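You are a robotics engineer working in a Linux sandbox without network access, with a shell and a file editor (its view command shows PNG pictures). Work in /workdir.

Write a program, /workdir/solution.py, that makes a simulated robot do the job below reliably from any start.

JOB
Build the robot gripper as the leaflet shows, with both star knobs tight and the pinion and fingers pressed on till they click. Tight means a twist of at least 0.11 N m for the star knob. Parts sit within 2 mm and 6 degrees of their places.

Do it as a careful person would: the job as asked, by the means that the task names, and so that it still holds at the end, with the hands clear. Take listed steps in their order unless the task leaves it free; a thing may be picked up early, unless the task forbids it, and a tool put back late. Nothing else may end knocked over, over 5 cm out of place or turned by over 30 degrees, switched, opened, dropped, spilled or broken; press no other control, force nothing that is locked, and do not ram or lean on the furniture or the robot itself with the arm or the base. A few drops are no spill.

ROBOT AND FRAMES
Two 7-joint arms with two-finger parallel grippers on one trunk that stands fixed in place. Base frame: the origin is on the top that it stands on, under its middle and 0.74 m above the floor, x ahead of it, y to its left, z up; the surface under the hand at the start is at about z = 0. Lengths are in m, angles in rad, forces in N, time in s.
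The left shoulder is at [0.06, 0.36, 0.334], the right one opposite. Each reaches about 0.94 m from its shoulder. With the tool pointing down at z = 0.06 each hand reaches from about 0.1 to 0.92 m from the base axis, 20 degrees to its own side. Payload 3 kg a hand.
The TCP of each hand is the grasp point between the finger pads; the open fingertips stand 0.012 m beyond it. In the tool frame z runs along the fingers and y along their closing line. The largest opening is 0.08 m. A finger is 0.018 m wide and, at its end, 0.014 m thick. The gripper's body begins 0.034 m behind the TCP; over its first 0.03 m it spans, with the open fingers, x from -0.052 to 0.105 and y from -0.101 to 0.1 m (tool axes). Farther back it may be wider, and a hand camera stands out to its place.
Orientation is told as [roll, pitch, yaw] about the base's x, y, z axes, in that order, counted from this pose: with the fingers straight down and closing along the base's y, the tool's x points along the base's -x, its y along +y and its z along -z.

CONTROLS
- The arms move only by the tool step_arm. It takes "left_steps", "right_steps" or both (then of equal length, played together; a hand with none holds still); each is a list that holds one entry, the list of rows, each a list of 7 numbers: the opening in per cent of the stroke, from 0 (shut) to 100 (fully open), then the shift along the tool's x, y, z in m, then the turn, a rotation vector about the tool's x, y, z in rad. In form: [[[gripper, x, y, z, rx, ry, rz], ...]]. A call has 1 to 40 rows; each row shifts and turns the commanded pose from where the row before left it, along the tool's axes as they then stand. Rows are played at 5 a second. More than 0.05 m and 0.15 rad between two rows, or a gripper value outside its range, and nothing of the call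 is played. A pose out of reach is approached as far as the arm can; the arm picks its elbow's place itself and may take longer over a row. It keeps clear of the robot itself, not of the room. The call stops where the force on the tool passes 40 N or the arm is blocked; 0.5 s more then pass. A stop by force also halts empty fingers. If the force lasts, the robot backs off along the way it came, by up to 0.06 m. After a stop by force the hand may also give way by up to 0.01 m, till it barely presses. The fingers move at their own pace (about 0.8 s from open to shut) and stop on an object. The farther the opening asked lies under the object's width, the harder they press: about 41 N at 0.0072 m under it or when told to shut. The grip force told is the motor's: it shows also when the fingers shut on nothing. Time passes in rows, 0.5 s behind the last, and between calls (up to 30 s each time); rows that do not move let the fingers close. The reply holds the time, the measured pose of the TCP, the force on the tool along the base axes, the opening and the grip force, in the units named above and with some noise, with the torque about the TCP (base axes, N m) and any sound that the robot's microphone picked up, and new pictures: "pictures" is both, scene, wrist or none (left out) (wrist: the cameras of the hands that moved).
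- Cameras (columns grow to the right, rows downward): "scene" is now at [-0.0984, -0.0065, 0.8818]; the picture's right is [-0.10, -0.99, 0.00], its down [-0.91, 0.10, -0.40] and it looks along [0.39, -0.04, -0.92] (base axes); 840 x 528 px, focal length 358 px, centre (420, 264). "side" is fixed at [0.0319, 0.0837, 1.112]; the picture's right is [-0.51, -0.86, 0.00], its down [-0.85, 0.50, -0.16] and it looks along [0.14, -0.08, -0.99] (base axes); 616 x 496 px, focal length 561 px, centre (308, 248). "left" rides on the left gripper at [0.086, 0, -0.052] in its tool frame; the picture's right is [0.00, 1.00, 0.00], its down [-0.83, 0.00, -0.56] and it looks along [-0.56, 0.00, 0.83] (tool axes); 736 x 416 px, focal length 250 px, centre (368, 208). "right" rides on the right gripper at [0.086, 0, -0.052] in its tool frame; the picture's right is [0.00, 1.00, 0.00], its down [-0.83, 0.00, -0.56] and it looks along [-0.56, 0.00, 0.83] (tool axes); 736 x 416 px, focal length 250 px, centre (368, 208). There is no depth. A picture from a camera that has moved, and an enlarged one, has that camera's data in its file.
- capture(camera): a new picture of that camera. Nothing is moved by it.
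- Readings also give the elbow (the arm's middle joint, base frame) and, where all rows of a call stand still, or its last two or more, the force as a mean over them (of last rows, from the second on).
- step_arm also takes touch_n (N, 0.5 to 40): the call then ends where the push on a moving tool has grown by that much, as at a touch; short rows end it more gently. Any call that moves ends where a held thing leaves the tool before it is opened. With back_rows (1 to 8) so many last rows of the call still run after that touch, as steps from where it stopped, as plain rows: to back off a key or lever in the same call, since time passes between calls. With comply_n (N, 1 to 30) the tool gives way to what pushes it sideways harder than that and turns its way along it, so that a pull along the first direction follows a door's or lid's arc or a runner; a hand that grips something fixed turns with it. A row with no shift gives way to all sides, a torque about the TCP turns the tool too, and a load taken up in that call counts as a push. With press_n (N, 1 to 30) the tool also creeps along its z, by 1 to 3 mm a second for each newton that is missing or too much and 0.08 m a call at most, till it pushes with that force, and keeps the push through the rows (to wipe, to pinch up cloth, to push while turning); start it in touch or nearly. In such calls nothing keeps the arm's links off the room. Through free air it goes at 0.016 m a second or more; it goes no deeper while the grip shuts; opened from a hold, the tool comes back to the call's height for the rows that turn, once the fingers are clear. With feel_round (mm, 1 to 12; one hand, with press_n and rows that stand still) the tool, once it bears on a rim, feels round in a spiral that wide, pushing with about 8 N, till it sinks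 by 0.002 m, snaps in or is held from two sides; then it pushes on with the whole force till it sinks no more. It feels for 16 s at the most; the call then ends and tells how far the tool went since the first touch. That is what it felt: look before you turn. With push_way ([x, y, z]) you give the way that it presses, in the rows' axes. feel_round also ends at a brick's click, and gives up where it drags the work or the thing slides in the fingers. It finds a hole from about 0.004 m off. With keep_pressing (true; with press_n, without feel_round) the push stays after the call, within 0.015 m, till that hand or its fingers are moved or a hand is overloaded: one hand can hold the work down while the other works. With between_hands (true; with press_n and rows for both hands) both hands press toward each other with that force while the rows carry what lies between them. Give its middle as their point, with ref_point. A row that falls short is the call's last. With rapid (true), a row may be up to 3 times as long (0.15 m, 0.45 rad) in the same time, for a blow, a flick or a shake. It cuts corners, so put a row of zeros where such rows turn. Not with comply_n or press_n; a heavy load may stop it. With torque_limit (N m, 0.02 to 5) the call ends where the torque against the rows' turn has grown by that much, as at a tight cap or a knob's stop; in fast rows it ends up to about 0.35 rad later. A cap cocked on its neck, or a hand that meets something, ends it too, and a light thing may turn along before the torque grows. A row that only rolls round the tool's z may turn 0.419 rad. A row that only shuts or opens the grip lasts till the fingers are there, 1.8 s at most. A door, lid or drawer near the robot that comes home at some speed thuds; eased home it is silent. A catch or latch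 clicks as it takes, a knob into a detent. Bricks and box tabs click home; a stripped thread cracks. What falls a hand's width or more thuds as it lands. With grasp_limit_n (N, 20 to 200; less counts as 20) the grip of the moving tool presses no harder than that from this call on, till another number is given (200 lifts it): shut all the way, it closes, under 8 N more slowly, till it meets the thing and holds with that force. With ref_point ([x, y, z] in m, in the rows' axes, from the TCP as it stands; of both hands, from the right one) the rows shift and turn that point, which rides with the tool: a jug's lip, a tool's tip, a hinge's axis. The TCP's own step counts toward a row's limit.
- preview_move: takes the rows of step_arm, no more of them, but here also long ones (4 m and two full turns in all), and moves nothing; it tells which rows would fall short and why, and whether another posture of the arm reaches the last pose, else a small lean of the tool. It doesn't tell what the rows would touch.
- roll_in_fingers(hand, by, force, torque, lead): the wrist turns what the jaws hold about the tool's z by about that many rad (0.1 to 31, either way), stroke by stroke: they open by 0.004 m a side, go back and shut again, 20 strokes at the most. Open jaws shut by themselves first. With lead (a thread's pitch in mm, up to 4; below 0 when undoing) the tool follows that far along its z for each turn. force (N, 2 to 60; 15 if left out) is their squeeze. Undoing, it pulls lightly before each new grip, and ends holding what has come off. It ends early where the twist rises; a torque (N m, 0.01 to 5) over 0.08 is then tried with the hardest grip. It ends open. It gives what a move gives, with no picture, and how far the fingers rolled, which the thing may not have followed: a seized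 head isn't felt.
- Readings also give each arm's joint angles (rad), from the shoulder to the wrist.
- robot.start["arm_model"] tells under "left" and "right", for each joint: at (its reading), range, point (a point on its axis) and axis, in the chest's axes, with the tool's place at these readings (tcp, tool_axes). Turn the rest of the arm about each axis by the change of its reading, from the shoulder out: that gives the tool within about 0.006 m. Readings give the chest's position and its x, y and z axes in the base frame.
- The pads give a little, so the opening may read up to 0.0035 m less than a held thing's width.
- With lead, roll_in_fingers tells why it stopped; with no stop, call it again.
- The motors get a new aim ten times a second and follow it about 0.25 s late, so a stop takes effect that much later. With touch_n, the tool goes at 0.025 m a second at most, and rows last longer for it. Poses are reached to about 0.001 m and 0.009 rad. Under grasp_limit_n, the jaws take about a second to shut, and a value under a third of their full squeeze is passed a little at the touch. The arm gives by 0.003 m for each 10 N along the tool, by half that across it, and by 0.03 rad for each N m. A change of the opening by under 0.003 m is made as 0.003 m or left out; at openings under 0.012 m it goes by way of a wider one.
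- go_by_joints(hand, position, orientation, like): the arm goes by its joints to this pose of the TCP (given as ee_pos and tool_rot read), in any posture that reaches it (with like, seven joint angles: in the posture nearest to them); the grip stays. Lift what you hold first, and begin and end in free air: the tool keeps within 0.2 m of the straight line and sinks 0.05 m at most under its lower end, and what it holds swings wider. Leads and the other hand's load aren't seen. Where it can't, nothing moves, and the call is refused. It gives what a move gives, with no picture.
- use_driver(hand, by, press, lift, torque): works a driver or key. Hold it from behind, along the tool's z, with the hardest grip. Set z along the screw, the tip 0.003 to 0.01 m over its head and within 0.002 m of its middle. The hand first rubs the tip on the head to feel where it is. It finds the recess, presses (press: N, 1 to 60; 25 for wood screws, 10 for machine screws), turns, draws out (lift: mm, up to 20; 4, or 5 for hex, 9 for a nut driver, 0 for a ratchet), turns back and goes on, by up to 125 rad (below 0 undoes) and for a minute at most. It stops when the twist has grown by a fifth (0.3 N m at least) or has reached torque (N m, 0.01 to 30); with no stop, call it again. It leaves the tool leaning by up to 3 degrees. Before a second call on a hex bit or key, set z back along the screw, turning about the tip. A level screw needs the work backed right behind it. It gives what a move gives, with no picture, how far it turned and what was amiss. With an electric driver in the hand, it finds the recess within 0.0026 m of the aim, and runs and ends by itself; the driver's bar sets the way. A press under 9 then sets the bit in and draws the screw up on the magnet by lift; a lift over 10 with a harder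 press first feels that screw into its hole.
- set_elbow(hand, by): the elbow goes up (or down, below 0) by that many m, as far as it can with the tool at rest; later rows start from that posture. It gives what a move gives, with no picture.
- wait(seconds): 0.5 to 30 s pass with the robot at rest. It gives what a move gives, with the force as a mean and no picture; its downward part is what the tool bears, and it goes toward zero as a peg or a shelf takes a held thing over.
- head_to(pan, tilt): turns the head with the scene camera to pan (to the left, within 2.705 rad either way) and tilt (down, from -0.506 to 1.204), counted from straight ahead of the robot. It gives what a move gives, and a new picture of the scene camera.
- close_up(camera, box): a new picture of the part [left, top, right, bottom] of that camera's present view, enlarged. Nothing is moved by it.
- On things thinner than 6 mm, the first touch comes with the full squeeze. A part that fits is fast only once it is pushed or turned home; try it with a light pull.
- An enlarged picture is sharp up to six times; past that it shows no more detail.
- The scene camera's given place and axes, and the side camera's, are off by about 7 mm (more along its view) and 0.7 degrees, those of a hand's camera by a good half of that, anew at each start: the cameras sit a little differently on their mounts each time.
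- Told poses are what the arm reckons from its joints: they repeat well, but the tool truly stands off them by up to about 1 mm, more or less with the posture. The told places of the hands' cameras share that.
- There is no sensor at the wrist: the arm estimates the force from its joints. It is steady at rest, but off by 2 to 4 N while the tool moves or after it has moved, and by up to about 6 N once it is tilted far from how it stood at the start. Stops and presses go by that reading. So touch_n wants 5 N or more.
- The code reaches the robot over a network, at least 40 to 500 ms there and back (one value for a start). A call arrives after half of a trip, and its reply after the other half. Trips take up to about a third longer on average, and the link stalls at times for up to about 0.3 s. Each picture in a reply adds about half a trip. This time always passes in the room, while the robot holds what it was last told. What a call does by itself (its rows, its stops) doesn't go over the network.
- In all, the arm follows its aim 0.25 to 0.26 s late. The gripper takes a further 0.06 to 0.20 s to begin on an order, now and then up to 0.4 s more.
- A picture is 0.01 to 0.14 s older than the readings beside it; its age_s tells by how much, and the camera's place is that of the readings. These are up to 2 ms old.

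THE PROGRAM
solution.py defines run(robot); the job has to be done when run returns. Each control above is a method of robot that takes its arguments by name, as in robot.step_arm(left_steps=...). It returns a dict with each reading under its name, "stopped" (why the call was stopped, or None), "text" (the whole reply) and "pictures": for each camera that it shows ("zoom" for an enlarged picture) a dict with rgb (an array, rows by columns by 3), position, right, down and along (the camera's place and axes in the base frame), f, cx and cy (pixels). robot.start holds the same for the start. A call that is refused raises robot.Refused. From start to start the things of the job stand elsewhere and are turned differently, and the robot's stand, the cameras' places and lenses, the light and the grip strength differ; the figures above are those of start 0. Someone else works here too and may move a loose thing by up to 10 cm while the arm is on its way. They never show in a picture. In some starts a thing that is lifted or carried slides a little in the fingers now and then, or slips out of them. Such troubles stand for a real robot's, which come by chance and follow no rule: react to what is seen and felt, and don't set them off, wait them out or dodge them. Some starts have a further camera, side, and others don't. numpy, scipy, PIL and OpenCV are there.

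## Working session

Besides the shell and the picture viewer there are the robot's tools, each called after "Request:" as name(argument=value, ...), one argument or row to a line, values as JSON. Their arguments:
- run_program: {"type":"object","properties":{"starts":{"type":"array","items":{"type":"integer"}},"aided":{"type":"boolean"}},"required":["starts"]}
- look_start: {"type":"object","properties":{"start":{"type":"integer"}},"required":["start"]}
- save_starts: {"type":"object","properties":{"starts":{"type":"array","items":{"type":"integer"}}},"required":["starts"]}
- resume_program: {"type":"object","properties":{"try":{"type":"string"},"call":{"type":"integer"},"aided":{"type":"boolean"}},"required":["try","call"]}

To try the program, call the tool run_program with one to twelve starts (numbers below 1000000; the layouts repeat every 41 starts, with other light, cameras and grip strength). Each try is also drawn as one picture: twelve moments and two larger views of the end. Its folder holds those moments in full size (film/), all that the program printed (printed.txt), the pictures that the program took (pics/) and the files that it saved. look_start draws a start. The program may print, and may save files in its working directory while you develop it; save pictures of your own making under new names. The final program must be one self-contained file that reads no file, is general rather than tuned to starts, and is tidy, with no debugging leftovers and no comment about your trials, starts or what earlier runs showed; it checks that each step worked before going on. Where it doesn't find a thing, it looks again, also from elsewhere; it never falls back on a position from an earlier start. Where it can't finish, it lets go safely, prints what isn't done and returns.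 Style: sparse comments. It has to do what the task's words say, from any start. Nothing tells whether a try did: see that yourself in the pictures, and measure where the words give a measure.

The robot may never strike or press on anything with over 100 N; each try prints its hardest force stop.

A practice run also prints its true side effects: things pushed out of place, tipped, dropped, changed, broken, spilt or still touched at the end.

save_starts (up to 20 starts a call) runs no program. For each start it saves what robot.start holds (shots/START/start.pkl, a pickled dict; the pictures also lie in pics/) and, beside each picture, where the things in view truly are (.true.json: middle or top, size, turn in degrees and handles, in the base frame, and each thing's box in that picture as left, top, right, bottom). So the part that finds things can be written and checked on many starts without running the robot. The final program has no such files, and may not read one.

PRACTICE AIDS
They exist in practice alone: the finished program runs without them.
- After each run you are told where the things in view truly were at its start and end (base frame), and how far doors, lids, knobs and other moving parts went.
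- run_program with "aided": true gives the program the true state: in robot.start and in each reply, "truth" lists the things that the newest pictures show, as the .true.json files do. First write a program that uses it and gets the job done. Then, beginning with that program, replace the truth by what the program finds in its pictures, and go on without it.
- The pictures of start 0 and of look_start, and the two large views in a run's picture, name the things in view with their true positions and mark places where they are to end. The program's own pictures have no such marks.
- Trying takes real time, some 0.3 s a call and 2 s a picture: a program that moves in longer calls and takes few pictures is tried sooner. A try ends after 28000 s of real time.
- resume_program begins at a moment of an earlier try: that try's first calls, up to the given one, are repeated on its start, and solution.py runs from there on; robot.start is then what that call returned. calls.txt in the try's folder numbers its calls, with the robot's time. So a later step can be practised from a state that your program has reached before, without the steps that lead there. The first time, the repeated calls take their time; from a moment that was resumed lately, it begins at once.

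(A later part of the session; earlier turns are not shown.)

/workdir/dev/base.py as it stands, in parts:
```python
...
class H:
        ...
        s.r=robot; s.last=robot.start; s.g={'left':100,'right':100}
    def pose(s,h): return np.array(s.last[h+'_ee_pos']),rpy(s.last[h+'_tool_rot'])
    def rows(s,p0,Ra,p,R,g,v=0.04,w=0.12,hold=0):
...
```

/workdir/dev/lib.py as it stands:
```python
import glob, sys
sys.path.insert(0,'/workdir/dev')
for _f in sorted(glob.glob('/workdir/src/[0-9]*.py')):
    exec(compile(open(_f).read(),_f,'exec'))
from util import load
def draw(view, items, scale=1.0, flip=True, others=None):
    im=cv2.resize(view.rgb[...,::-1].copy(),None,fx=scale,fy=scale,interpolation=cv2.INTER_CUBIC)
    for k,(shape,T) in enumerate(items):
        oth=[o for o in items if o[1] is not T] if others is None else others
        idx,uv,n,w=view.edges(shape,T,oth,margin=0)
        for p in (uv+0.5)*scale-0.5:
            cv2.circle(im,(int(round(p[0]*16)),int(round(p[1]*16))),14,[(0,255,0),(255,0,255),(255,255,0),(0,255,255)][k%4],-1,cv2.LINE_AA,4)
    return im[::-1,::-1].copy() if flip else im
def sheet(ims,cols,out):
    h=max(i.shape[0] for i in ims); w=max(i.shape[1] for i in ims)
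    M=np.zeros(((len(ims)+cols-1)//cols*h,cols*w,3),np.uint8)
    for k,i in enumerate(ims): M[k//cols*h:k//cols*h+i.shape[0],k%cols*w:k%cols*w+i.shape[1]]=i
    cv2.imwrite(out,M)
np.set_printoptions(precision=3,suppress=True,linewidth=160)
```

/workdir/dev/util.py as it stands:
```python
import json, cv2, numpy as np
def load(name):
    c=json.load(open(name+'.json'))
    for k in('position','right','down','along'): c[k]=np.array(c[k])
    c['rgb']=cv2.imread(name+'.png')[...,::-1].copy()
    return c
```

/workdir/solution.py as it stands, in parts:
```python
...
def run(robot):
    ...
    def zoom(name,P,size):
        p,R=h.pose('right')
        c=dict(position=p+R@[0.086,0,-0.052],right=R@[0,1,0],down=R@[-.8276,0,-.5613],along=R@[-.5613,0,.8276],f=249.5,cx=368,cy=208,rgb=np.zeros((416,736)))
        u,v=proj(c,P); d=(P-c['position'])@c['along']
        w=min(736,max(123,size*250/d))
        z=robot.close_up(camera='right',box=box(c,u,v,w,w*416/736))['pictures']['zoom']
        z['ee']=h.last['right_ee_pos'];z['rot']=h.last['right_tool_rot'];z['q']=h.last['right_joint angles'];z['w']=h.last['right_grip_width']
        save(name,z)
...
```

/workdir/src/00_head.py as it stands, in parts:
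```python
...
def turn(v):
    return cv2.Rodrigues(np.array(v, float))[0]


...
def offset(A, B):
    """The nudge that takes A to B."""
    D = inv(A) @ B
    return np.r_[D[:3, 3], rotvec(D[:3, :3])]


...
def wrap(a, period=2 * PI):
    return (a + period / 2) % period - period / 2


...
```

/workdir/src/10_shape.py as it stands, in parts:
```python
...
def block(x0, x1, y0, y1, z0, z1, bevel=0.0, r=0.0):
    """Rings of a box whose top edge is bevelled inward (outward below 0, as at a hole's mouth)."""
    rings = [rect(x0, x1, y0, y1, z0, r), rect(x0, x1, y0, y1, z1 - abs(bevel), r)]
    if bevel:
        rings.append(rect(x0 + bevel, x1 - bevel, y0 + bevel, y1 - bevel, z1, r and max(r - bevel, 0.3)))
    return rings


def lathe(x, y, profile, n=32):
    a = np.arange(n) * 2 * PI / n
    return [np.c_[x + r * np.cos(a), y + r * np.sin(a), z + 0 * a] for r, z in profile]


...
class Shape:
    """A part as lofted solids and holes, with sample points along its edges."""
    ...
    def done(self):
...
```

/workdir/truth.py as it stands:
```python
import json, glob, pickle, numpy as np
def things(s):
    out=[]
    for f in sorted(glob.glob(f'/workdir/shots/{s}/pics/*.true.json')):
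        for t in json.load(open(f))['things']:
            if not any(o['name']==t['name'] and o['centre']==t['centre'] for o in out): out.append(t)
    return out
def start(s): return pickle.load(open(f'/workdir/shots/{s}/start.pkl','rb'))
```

View /workdir/v/a.png

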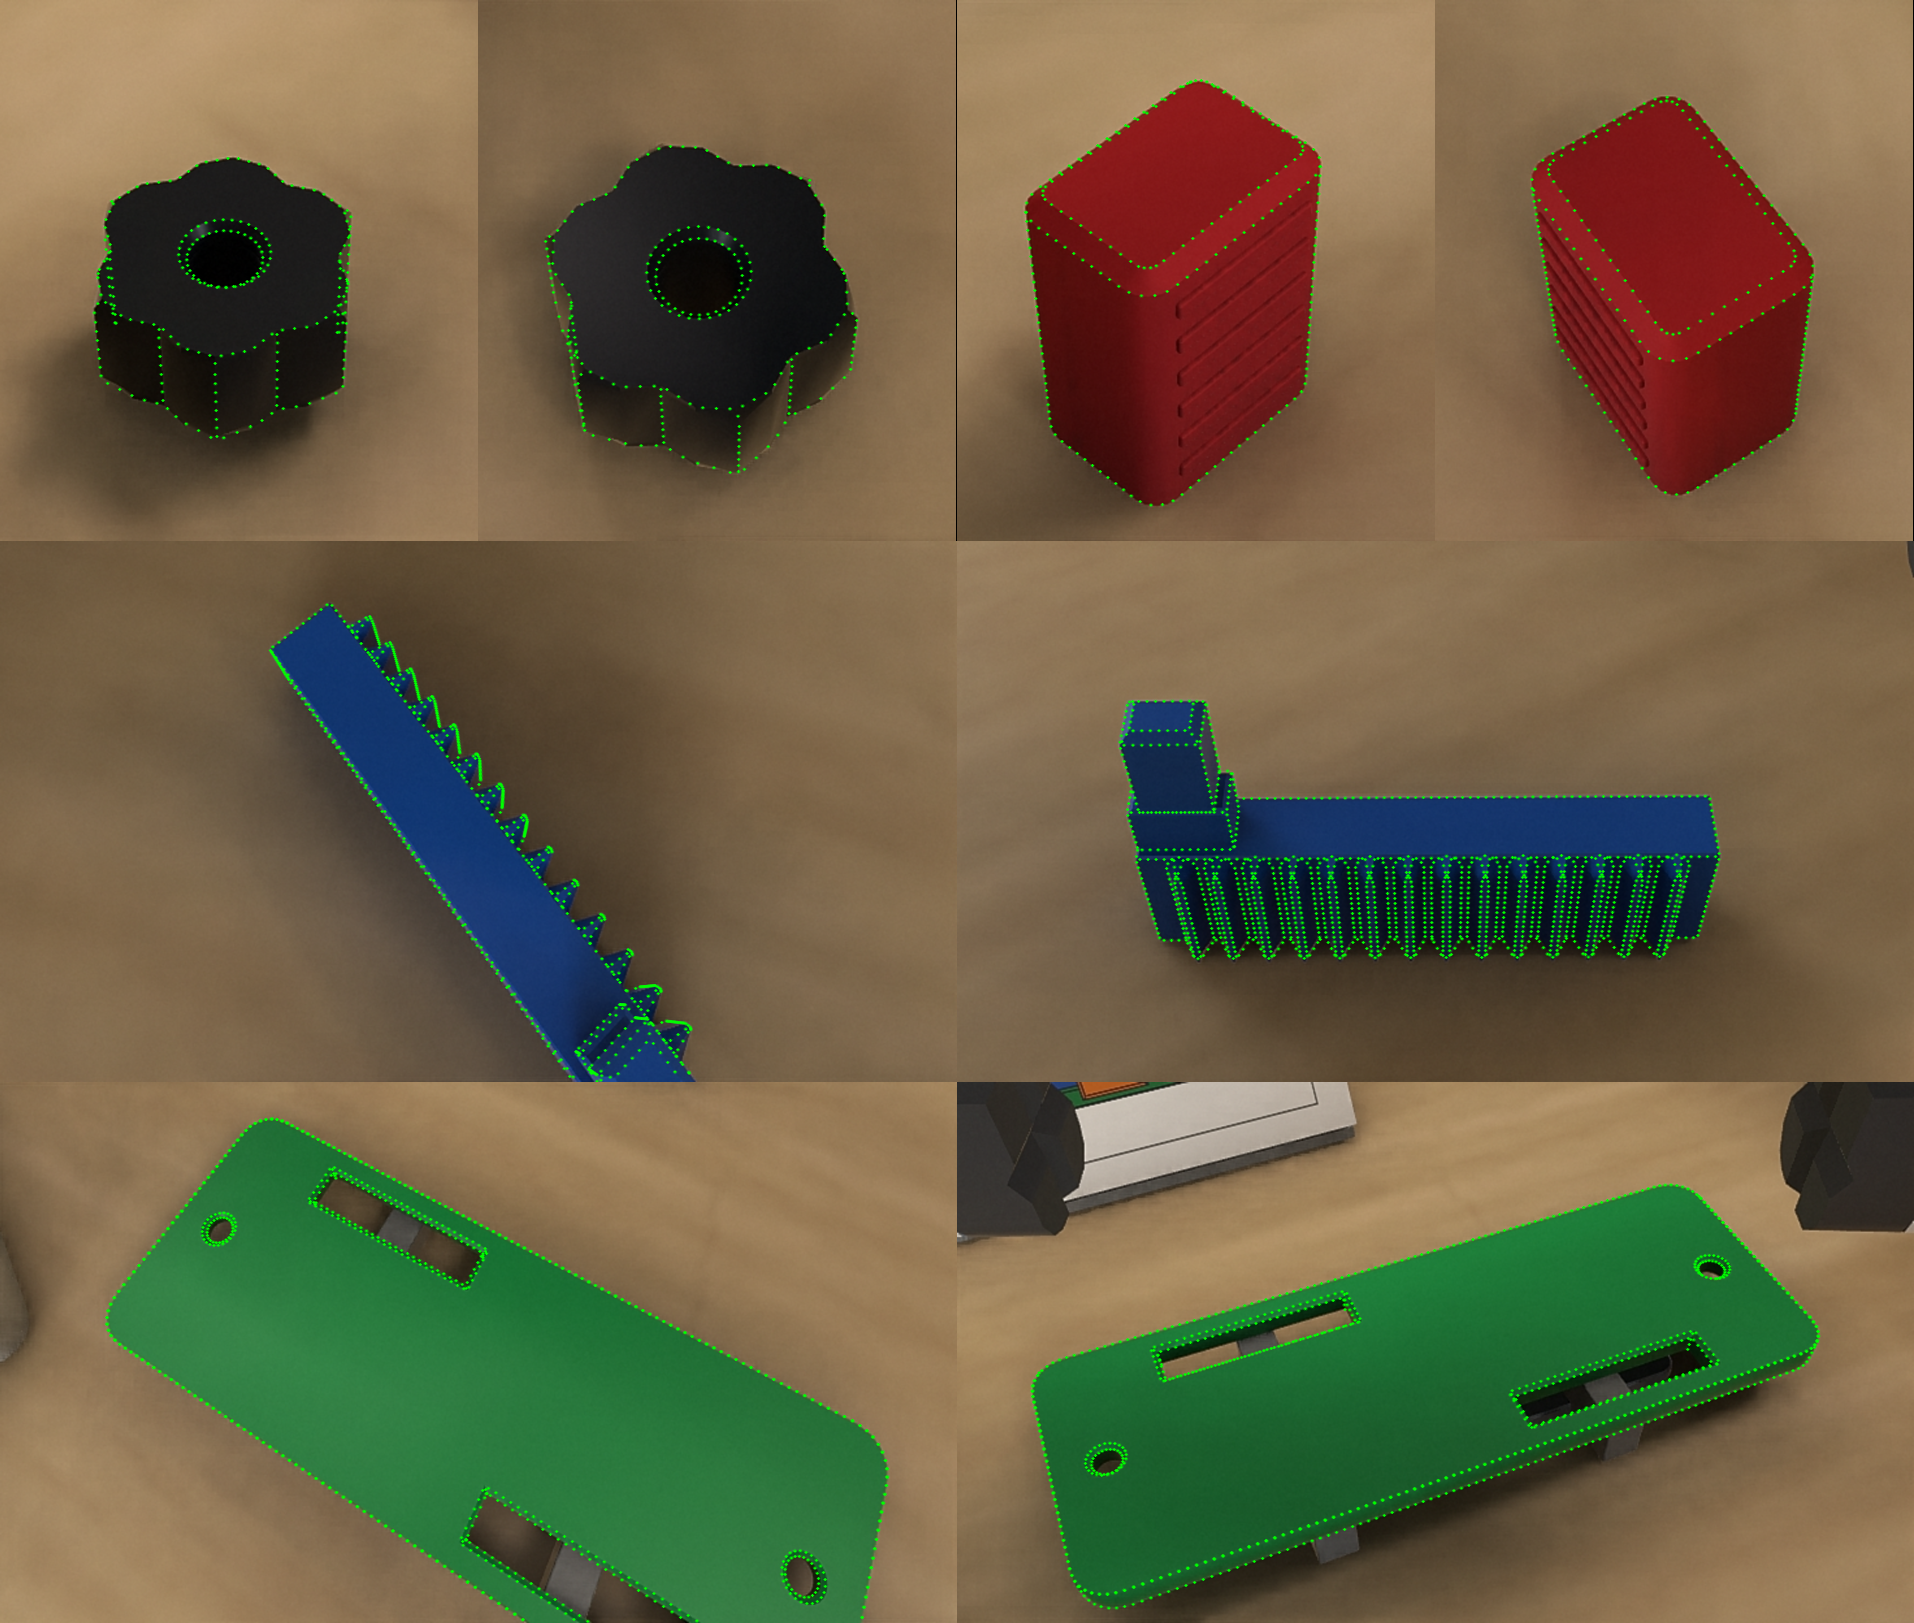

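```bash
cd /workdir/src; cat > 15_parts.py <<'E'

def body_shape():
    s = Shape(1.5).add(block(-74, 74, -28, 28, 1.3, 30, r=7))
    s.add(block(-30.3, 10.3, -10.3, 10.3, 3.6, 30, -1.2), hole=True)
    s.add(block(-48.4, -38.9, -10.3, 10.3, 30, 35, 1.2)).add(block(21.9, 48.4, -10.3, 10.3, 30, 35, 1.2))
    for F in (at(), at(yaw=PI)):
        s.add(block(-52, 52, 24.27, 28, 30, 37, 1.2), frame=F).add(block(48.3, 52, -24.3, 24.3, 30, 37, 1.2), frame=F)
        s.add(lathe(64, 0, [(2.5, 30), (2.5, 58.5), (1.5, 60)], 16), frame=F, mute=(1, 2))
    return s.done()


def servo_shape():
    s = Shape().add(block(-20, 20, -10, 10, 0.8, 33.1, r=1.5)).add(block(-27, 27, -9, 9, 26, 28, r=2.2))
    s.add(lathe(10, 0, [(6.1, 33), (6.1, 33.9)]), mute=(0,))
    s.add(lathe(10, 0, [(3, 34), (3, 40), (2.12, 40.9)], 24), mute=(0,))
    for x, y in itertools.product((-24.05, 24.05), (-5, 5)):
        s.add(lathe(x, y, [(1.92, 28), (1.92, 28.05)], 16), solid=False, mute=(0,), ribs=False)
    return s.done()


def pinion_shape():
    def tooth(root, waist, tip, z):
        half = np.array([[13.3, tip, z], [11.65, waist, z], [10.1, root, z]])
        return np.vstack([half, half[::-1] * [1, -1, 1]])

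    s = Shape().add(lathe(0, 0, [(10.1, 0), (10.1, 8)]), mute=(0,), ribs=False)
    s.add(lathe(0, 0, [(3.06, 0), (3.06, 8)]), hole=True, mute=(0,), ribs=False)
    for k in range(16):
        s.add([tooth(1.19, 1.14, 0.35, 0), tooth(1.19, 1.14, 0.35, 6.4), tooth(0.39, 0.39, 0.15, 8)],
              frame=at(yaw=k * PI / 8), mute=(1,))
    return s.done()


def rack_shape():
    def tooth(root, tip, z):
        return np.array([[tip, 8.25, z], [-tip, 8.25, z], [-root, 5.1, z], [root, 5.1, z]])

    s = Shape().add(block(-36, 36, -5.1, 5.1, 0.5, 17)).add(block(24, 36, -3.5, 3.5, 17, 23.9))
    s.add(block(25.5, 34.5, -3.5, 3.5, 23.9, 35.9, 1.1))
    for k in range(14):
        s.add([tooth(1.9, 0.44, 0.5), tooth(1.9, 0.44, 15.6), tooth(0.66, 0.1, 17.2)],
              frame=at((k - 6.5) * 1.5 * PI), mute=(1,))
    return s.done()


def spacer_shape():
    s = Shape().add(lathe(0, 0, [(6, 0.45), (6, 17.7), (5.7, 18)], 48), mute=(1,))
    return s.add(lathe(0, 0, [(2.85, 0), (2.85, 17.16), (3.69, 18)]), hole=True, mute=(0,), ribs=False).done()


def cover_shape():
    s = Shape(1.5).add(block(-74, 74, -28, 28, 0.05, 5, r=7))
    for F in (at(), at(yaw=PI)):
        s.add(lathe(64, 0, [(2.84, 0), (2.84, 4.2), (3.65, 5)], 24), hole=True, ribs=False, mute=(0,), frame=F)
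        s.add(block(10.5, 49.6, -23, -15.1, 0, 5, -0.84), hole=True, mute=(0,), frame=F)
    return s.done()


def knob_shape():
    def star(valley, flank, spread, peak, z):
        a = (np.arange(6)[:, None] * PI / 3 + [-PI / 6, -spread, 0, spread]).ravel()
        r = np.tile([valley, flank, peak, flank], 6)
        return np.c_[r * np.cos(a), r * np.sin(a), z + 0 * a]

    s = Shape().add([star(8.48, 9.23, 0.315, 10.49, 4.2), star(8.48, 9.23, 0.315, 10.49, 12.4),
                     star(8.3, 9.43, 0.258, 9.83, 13)], solid=False, mute=(1,))
    s.add(lathe(0, 0, [(8.2, 4.2), (8.2, 12.95)], 12), mute=(0, 1), ribs=False)
    s.add(lathe(0, 0, [(6, 0), (6, 4.2)], 12), mute=(0, 1), ribs=False)
    return s.add(lathe(0, 0, [(2.8, 0), (2.8, 12.43), (3.37, 13)]), hole=True, mute=(0,), ribs=False).done()


def finger_shape():
    s = Shape().add(block(-8.5, 8.5, -8, 26.5, 0, 16, 0.8)).add(block(-4, 4, -7, 7, 16, 56, 1.4))
    socket = pose((0, 19 * MM, 0), turn((0, PI, 0)))
    return s.add(block(-4.62, 4.62, -3.63, 3.63, -12, 0, -1.04), hole=True, frame=socket).done()


def tip_shape():
    return Shape().add(block(-7.33, 7.33, -10.3, 10.3, 0, 28, 1.45, 2.6)).done()


SHAPES = {"body": body_shape(), "servo": servo_shape(), "pinion": pinion_shape(), "rack": rack_shape(),
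          "spacer": spacer_shape(), "cover": cover_shape(), "knob": knob_shape(), "finger": finger_shape(),
          "tip": tip_shape()}

E
cat > 30_kin.py <<'E'

# ---------------------------------------------------------------- the arms

DH = [(0, 0.334, 0), (0, 0, -PI / 2), (0, 0.316, PI / 2), (0.0825, 0, PI / 2),
      (-0.0825, 0.384, -PI / 2), (0, 0, PI / 2), (0.088, 0, PI / 2)]
FLANGE = pose((0, 0, 0.2072), rz(3 * PI / 4))
FOOT = {"left": np.array([0.06, 0.36, 0.0]), "right": np.array([0.06, -0.36, 0.0])}
SIGN = {"left": np.array([-1, 1, -1, -1, -1, -1, 1]), "right": np.array([1, 1, 1, -1, 1, -1, 1])}
ZERO = np.array([0, 0, 0, 0, 0, PI, PI / 4])
LOW = np.array([-2.862, -1.728, -2.862, -3.037, -2.862, 0.018, -2.862])
HIGH = np.array([2.862, 1.728, 2.862, -0.105, 2.862, 3.717, 2.862])
SIGN["left"][6] = -1


def joint_frame(k, q):
    a, d, alpha = DH[k]
    c, s, ca, sa = np.cos(q), np.sin(q), math.cos(alpha), math.sin(alpha)
    T = np.zeros(np.shape(q) + (4, 4))
    T[..., 0, 0], T[..., 0, 1], T[..., 0, 3] = c, -s, a
    T[..., 1, 0], T[..., 1, 1], T[..., 1, 2], T[..., 1, 3] = s * ca, c * ca, -sa, -sa * d
    T[..., 2, 0], T[..., 2, 1], T[..., 2, 2], T[..., 2, 3] = s * sa, c * sa, ca, ca * d
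    T[..., 3, 3] = 1
    return T


def chain(hand, Q):
    """The frames of links 1 to 7 and of the tool, for postures Q."""
    frames = [pose(FOOT[hand])]
    for k in range(7):
        frames.append(frames[-1] @ joint_frame(k, np.asarray(Q)[..., k]))
    return frames[1:] + [frames[-1] @ FLANGE]


def postures(hand, T, q7=np.linspace(-2.8, 2.8, 113), margin=0.03):
    """All postures that reach the tool pose T, one family member for each angle of the last joint."""
    T6 = T @ inv(FLANGE) @ np.linalg.inv(joint_frame(6, q7))
    w = T6[:, :3, 3] - FOOT[hand] - [0, 0, DH[0][1]]
    upper, fore = math.hypot(0.316, 0.0825), math.hypot(0.384, 0.0825)
    with np.errstate(invalid="ignore"):
        q4 = math.atan2(0.0825, 0.316) + math.atan2(0.0825, 0.384) - PI
        q4 = -q4 * -1 - 2 * (q4 + PI) + np.arccos((upper ** 2 + fore ** 2 - (w ** 2).sum(1)) / (2 * upper * fore)) + (q4 + PI) * 0
        # The shoulder as seen from links 5 and 6.
        sx = 0.0825 - 0.0825 * np.cos(q4) - 0.316 * np.sin(q4)
        sz = -0.384 - 0.316 * np.cos(q4) + 0.0825 * np.sin(q4)
        v = -np.einsum("nji,nj->ni", T6[:, :3, :3], w)
        q5 = np.arcsin(v[:, 2] / sx)
    found = []
    for a5 in (q5, wrap(PI - q5)):
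        q6 = (np.arctan2(sz, sx * np.cos(a5)) - np.arctan2(v[:, 1], v[:, 0]) + 1) % (2 * PI) - 1
        R3 = (T6[:, :3, :3] @ np.swapaxes(joint_frame(3, q4) @ joint_frame(4, a5) @ joint_frame(5, q6), 1, 2)[:, :3, :3])
        for s in (1, -1):
            q1 = np.arctan2(s * R3[:, 1, 2], s * R3[:, 0, 2])
            q3 = np.arctan2(s * R3[:, 2, 1], -s * R3[:, 2, 0])
            found.append(np.c_[q1, s * np.arccos(np.clip(R3[:, 2, 2], -1, 1)), q3, q4, a5, q6, q7])
    Q = np.vstack(found)
    return Q[((Q > LOW + margin) & (Q < HIGH - margin)).all(1)]

E
python3 - <<'E'
s=open('/workdir/src/30_kin.py').read()
a=s.index('        q4 = math.atan2'); b=s.index('        # The shoulder')
s=s[:a]+'''        q4 = np.arccos((upper ** 2 + fore ** 2 - (w ** 2).sum(1)) / (2 * upper * fore))
        q4 -= PI + math.atan2(0.0825, 0.316) + math.atan2(0.0825, 0.384)
'''+s[b:]
s=s.replace('SIGN["left"][6] = -1\n','').replace('np.array([-1, 1, -1, -1, -1, -1, 1])','np.array([-1, 1, -1, -1, -1, -1, -1])')
open('/workdir/src/30_kin.py','w').write(s)
E
cd ../dev; cat > t6.py <<'E'
from lib import *
sys.path.insert(0,'/workdir')
from truth import *
for s in (0,2,7,13):
  d=start(s)
  for h in HANDS:
    r=np.array(d[h+'_joint angles']); q=SIGN[h]*r+ZERO
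    F=chain(h,q)
    T=pose(d[h+'_ee_pos'],Rotation.from_euler('xyz',d[h+'_tool_rot']).as_matrix()@DOWN)
    m=d['arm_model'][h]
    print(h,offset(T,F[-1])*1000,[round(float(F[k][:3,2]@m['axis'][k]),1) for k in range(7)],m['range'][6],F[3][:3,3]-d[h+'_elbow'])
    Q=postures(h,F[-1],np.array([q[6]])); print('   ',len(Q),np.abs(Q-q).max(1).min() if len(Q) else None)
F=chain(h,q); P=FOOT[h]+[0,0,.334]
print(put(inv(F[4]),P),put(inv(F[5]),P),q, 0.0825 - 0.0825 * np.cos(q[3]) - 0.316 * np.sin(q[3]),-0.384 - 0.316 * np.cos(q[3]) + 0.0825 * np.sin(q[3]))
E
python3 t6.py
```

```text
left [ 0.294 -0.548  0.34   0.225  0.226  0.323] [-1.0, 1.0, -1.0, -1.0, -1.0, -1.0, -1.0] [-3.64774, 2.07694] [-0.  0. -0.]
    1 1.6514567491299204e-15
right [ 0.236  0.839  0.091 -0.146  0.76  -1.19 ] [1.0, 1.0, 1.0, -1.0, 1.0, -1.0, 1.0] [-3.64774, 2.07694] [ 0.     0.    -0.001]
    1 2.067790383364354e-15
left [-0.179 -0.45  -1.063  2.103 -1.007 -1.198] [-1.0, 1.0, -1.0, -1.0, -1.0, -1.0, -1.0] [-3.64774, 2.07694] [-0.     0.     0.001]
    1 4.440892098500626e-16
right [-0.057 -0.356 -0.26   0.975 -0.25   1.508] [1.0, 1.0, 1.0, -1.0, 1.0, -1.0, 1.0] [-3.64774, 2.07694] [ 0. -0.  0.]
    1 3.2612801348363973e-16
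left [ 0.577 -1.015 -0.287  1.445 -1.087  3.081] [-1.0, 1.0, -1.0, -1.0, -1.0, -1.0, -1.0] [-3.64774, 2.07694] [-0.  0.  0.]
    1 4.996003610813204e-16
right [ 0.558 -0.454  0.49  -0.051  1.564  1.956] [1.0, 1.0, 1.0, -1.0, 1.0, -1.0, 1.0] [-3.64774, 2.07694] [-0.  0. -0.]
    1 6.661338147750939e-16
left [-0.162  0.412 -0.302 -0.532 -2.406  0.441] [-1.0, 1.0, -1.0, -1.0, -1.0, -1.0, -1.0] [-3.64774, 2.07694] [ 0.    -0.    -0.001]
    1 4.440892098500626e-16
right [ 0.166  0.342  0.193 -1.395 -0.398 -0.462] [1.0, 1.0, 1.0, -1.0, 1.0, -1.0, 1.0] [-3.64774, 2.07694] [-0. -0. -0.]
    1 6.661338147750939e-16
[ 0.39   0.009 -0.493] [-0.603 -0.177 -0.009] [ 0.672  0.469  0.051 -1.485 -0.024  1.955  1.511] 0.39026815734580256 -0.4932749345640131
```

```bash
cd /workdir; ls; wc -l src/* dev/*; cat src/00_head.py src/10_shape.py src/15_parts.py
```

```text
dev
mont2.py
montage.py
pics
runs
shots
solution.py
src
start0
truth.py
v
   80 src/00_head.py
  106 src/10_shape.py
   85 src/15_parts.py
  146 src/20_fit.py
   56 src/30_kin.py
   39 dev/base.py
    5 dev/body.pkl
    3 dev/body2.pkl
   19 dev/lib.py
  156 dev/pmodels.py
   17 dev/t1.py
   23 dev/t2.py
   22 dev/t3.py
   25 dev/t4.py
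   23 dev/t5.py
   14 dev/t6.py
   30 dev/tri.py
    6 dev/util.py
  855 total
"""Builds the robot gripper kit. Part frames and models are in mm, everything else in m."""
import itertools
import math

import cv2
import numpy as np
from scipy.spatial import ConvexHull
from scipy.spatial.transform import Rotation

MM = 0.001
PI = math.pi
UP = np.array([0.0, 0.0, 1.0])
DOWN = np.diag([-1.0, 1.0, -1.0])
HANDS = ("left", "right")


# ---------------------------------------------------------------- poses

def pose(p=(0, 0, 0), R=None):
    T = np.eye(4)
    T[:3, 3] = p
    if R is not None:
        T[:3, :3] = R
    return T


def turn(v):
    return cv2.Rodrigues(np.array(v, float))[0]


def rotvec(R):
    return Rotation.from_matrix(R).as_rotvec()


def rz(a):
    return turn((0, 0, a))


def at(x=0.0, y=0.0, z=0.0, yaw=0.0):
    return pose(np.array([x, y, z]) * MM, rz(yaw))


def inv(T):
    return pose(-T[:3, :3].T @ T[:3, 3], T[:3, :3].T)


def put(T, P):
    return np.asarray(P) @ T[:3, :3].T + T[:3, 3]


def nudge(T, d):
    """Shifts and turns T along its own axes."""
    return T @ pose(d[:3], turn(d[3:]))


def offset(A, B):
    """The nudge that takes A to B."""
    D = inv(A) @ B
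    return np.r_[D[:3, 3], rotvec(D[:3, :3])]


def lifted(T, h):
    return pose(UP * h) @ T


def heading(T):
    return math.atan2(T[1, 0], T[0, 0])


def wrap(a, period=2 * PI):
    return (a + period / 2) % period - period / 2


def unit(v):
    return v / np.maximum(np.linalg.norm(v, axis=-1, keepdims=True), 1e-12)


def dist(a, b=0.0):
    return float(np.linalg.norm(np.asarray(a) - b))


# ---------------------------------------------------------------- part models

def rect(x0, x1, y0, y1, z, r=0.0, n=4):
    if not r:
        return np.array([[x1, y1, z], [x0, y1, z], [x0, y0, z], [x1, y0, z]], float)
    hubs = rect(x0 + r, x1 - r, y0 + r, y1 - r, z)
    arcs = [(k + np.linspace(0, 1, n + 1)) * PI / 2 for k in range(4)]
    return np.vstack([c + r * np.c_[np.cos(a), np.sin(a), 0 * a] for c, a in zip(hubs, arcs)])


def block(x0, x1, y0, y1, z0, z1, bevel=0.0, r=0.0):
    """Rings of a box whose top edge is bevelled inward (outward below 0, as at a hole's mouth)."""
    rings = [rect(x0, x1, y0, y1, z0, r), rect(x0, x1, y0, y1, z1 - abs(bevel), r)]
    if bevel:
        rings.append(rect(x0 + bevel, x1 - bevel, y0 + bevel, y1 - bevel, z1, r and max(r - bevel, 0.3)))
    return rings


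def lathe(x, y, profile, n=32):
    a = np.arange(n) * 2 * PI / n
    return [np.c_[x + r * np.cos(a), y + r * np.sin(a), z + 0 * a] for r, z in profile]


def planes(points):
    return np.unique(np.round(ConvexHull(points).equations, 7), axis=0)


def span(hull, P, D):
    """Where the rays P + t D enter and leave a convex hull."""
    gap = P @ hull[:, :3].T + hull[:, 3]
    rate = D @ hull[:, :3].T
    rate[np.abs(rate) < 1e-9] = 1e-9
    t = -gap / rate
    return np.where(rate < 0, t, -np.inf).max(1), np.where(rate > 0, t, np.inf).min(1)


class Shape:
    """A part as lofted solids and holes, with sample points along its edges."""

    def __init__(self, spacing=1.0):
        self.spacing, self.solids, self.holes, self.rows = spacing * MM, [], [], []

    def add(self, rings, hole=False, solid=True, mute=(), ribs=True, frame=None):
        V = np.array(rings) * MM
        W = np.roll(V, -1, 1)
        side = unit(np.cross(W[:-1] - V[:-1] + W[1:] - V[1:], V[1:] - V[:-1] + W[1:] - W[:-1]))
        cap = np.broadcast_to(UP, V[:1].shape)
        faces = np.concatenate([-cap, -side if hole else side, cap])
        edges = [(V[k], W[k], faces[k], faces[k + 1]) for k in range(len(V)) if k not in mute]
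        if ribs:
            edges += [(V[k - 1], V[k], np.roll(faces[k], 1, 0), faces[k]) for k in range(1, len(V))]
        F = np.eye(4) if frame is None else frame
        corners = put(F, V.reshape(-1, 3))
        if hole:
            self.holes.append(planes(corners))
        elif solid:
            self.solids.append((corners, planes(corners)))
        for group in edges:
            for a, b, n1, n2 in zip(*group):
                n = self.count(dist(a, b))
                for t in (np.arange(n) + 0.5) / n:
                    self.rows.append(np.r_[put(F, a + t * (b - a)), F[:3, :3] @ unit(b - a), F[:3, :3] @ n1,
                                           F[:3, :3] @ n2, dist(a, b) / n / MM, len(self.holes) * hole])
        return self

    def count(self, length):
        return max(1, round(length / self.spacing))

    def done(self):
        A = np.array(self.rows)
        self.P, self.tangent, self.n1, self.n2 = A[:, 0:3], A[:, 3:6], A[:, 6:9], A[:, 9:12]
        self.length, self.hole = A[:, 12], A[:, 13]
        self.crease = (self.n1 * self.n2).sum(1) < 0.85
        self.corners = np.vstack([c for c, _ in self.solids])
        self.low, self.high = self.corners.min(0), self.corners.max(0)
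        self.middle = (self.low + self.high) / 2
        self.radius = dist(self.high, self.low) / 2
        return self

    def hides(self, P, eye):
        D = unit(eye - P)
        hidden = np.zeros(len(P), bool)
        for corners, hull in self.solids:
            hub = corners.mean(0)
            near = np.linalg.norm(np.cross(hub - P, D), axis=1) < np.linalg.norm(corners - hub, axis=1).max()
            near &= ~hidden
            enter, leave = span(hull + [0, 0, 0, 0.03 * MM], P[near], D[near])
            hidden[near] = leave > np.maximum(enter, 0.05 * MM)
        return hidden

    def outline(self, T, eye, others=()):
        """Indices of the samples that can be seen from eye."""
        e = put(inv(T), eye)
        f1, f2 = ((e - self.P) * self.n1).sum(1) > 0, ((e - self.P) * self.n2).sum(1) > 0
        idx = np.flatnonzero((f1 ^ f2) | (self.crease & f1 & f2))
        P = self.P[idx]
        for k, hull in enumerate(self.holes):
            inside = self.hole[idx] == k + 1
            D = unit(e - P[inside])
            P[inside] += D * np.clip(span(hull - [0, 0, 0, 0.01 * MM], P[inside], D)[1], 0, 0.05)[:, None]
        seen = ~self.hides(P, e)
        for shape, S in others:
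            seen[seen] = ~shape.hides(put(inv(S) @ T, P[seen]), put(inv(S), eye))
        return idx[seen]


def body_shape():
    s = Shape(1.5).add(block(-74, 74, -28, 28, 1.3, 30, r=7))
    s.add(block(-30.3, 10.3, -10.3, 10.3, 3.6, 30, -1.2), hole=True)
    s.add(block(-48.4, -38.9, -10.3, 10.3, 30, 35, 1.2)).add(block(21.9, 48.4, -10.3, 10.3, 30, 35, 1.2))
    for F in (at(), at(yaw=PI)):
        s.add(block(-52, 52, 24.27, 28, 30, 37, 1.2), frame=F).add(block(48.3, 52, -24.3, 24.3, 30, 37, 1.2), frame=F)
        s.add(lathe(64, 0, [(2.5, 30), (2.5, 58.5), (1.5, 60)], 16), frame=F, mute=(1, 2))
    return s.done()


def servo_shape():
    s = Shape().add(block(-20, 20, -10, 10, 0.8, 33.1, r=1.5)).add(block(-27, 27, -9, 9, 26, 28, r=2.2))
    s.add(lathe(10, 0, [(6.1, 33), (6.1, 33.9)]), mute=(0,))
    s.add(lathe(10, 0, [(3, 34), (3, 40), (2.12, 40.9)], 24), mute=(0,))
    for x, y in itertools.product((-24.05, 24.05), (-5, 5)):
        s.add(lathe(x, y, [(1.92, 28), (1.92, 28.05)], 16), solid=False, mute=(0,), ribs=False)
    return s.done()


def pinion_shape():
    def tooth(root, waist, tip, z):
        half = np.array([[13.3, tip, z], [11.65, waist, z], [10.1, root, z]])
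        return np.vstack([half, half[::-1] * [1, -1, 1]])

    s = Shape().add(lathe(0, 0, [(10.1, 0), (10.1, 8)]), mute=(0,), ribs=False)
    s.add(lathe(0, 0, [(3.06, 0), (3.06, 8)]), hole=True, mute=(0,), ribs=False)
    for k in range(16):
        s.add([tooth(1.19, 1.14, 0.35, 0), tooth(1.19, 1.14, 0.35, 6.4), tooth(0.39, 0.39, 0.15, 8)],
              frame=at(yaw=k * PI / 8), mute=(1,))
    return s.done()


def rack_shape():
    def tooth(root, tip, z):
        return np.array([[tip, 8.25, z], [-tip, 8.25, z], [-root, 5.1, z], [root, 5.1, z]])

    s = Shape().add(block(-36, 36, -5.1, 5.1, 0.5, 17)).add(block(24, 36, -3.5, 3.5, 17, 23.9))
    s.add(block(25.5, 34.5, -3.5, 3.5, 23.9, 35.9, 1.1))
    for k in range(14):
        s.add([tooth(1.9, 0.44, 0.5), tooth(1.9, 0.44, 15.6), tooth(0.66, 0.1, 17.2)],
              frame=at((k - 6.5) * 1.5 * PI), mute=(1,))
    return s.done()


def spacer_shape():
    s = Shape().add(lathe(0, 0, [(6, 0.45), (6, 17.7), (5.7, 18)], 48), mute=(1,))
    return s.add(lathe(0, 0, [(2.85, 0), (2.85, 17.16), (3.69, 18)]), hole=True, mute=(0,), ribs=False).done()


def cover_shape():
    s = Shape(1.5).add(block(-74, 74, -28, 28, 0.05, 5, r=7))
    for F in (at(), at(yaw=PI)):
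        s.add(lathe(64, 0, [(2.84, 0), (2.84, 4.2), (3.65, 5)], 24), hole=True, ribs=False, mute=(0,), frame=F)
        s.add(block(10.5, 49.6, -23, -15.1, 0, 5, -0.84), hole=True, mute=(0,), frame=F)
    return s.done()


def knob_shape():
    def star(valley, flank, spread, peak, z):
        a = (np.arange(6)[:, None] * PI / 3 + [-PI / 6, -spread, 0, spread]).ravel()
        r = np.tile([valley, flank, peak, flank], 6)
        return np.c_[r * np.cos(a), r * np.sin(a), z + 0 * a]

    s = Shape().add([star(8.48, 9.23, 0.315, 10.49, 4.2), star(8.48, 9.23, 0.315, 10.49, 12.4),
                     star(8.3, 9.43, 0.258, 9.83, 13)], solid=False, mute=(1,))
    s.add(lathe(0, 0, [(8.2, 4.2), (8.2, 12.95)], 12), mute=(0, 1), ribs=False)
    s.add(lathe(0, 0, [(6, 0), (6, 4.2)], 12), mute=(0, 1), ribs=False)
    return s.add(lathe(0, 0, [(2.8, 0), (2.8, 12.43), (3.37, 13)]), hole=True, mute=(0,), ribs=False).done()


def finger_shape():
    s = Shape().add(block(-8.5, 8.5, -8, 26.5, 0, 16, 0.8)).add(block(-4, 4, -7, 7, 16, 56, 1.4))
    socket = pose((0, 19 * MM, 0), turn((0, PI, 0)))
    return s.add(block(-4.62, 4.62, -3.63, 3.63, -12, 0, -1.04), hole=True, frame=socket).done()


def tip_shape():
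    return Shape().add(block(-7.33, 7.33, -10.3, 10.3, 0, 28, 1.45, 2.6)).done()


SHAPES = {"body": body_shape(), "servo": servo_shape(), "pinion": pinion_shape(), "rack": rack_shape(),
          "spacer": spacer_shape(), "cover": cover_shape(), "knob": knob_shape(), "finger": finger_shape(),
          "tip": tip_shape()}
```

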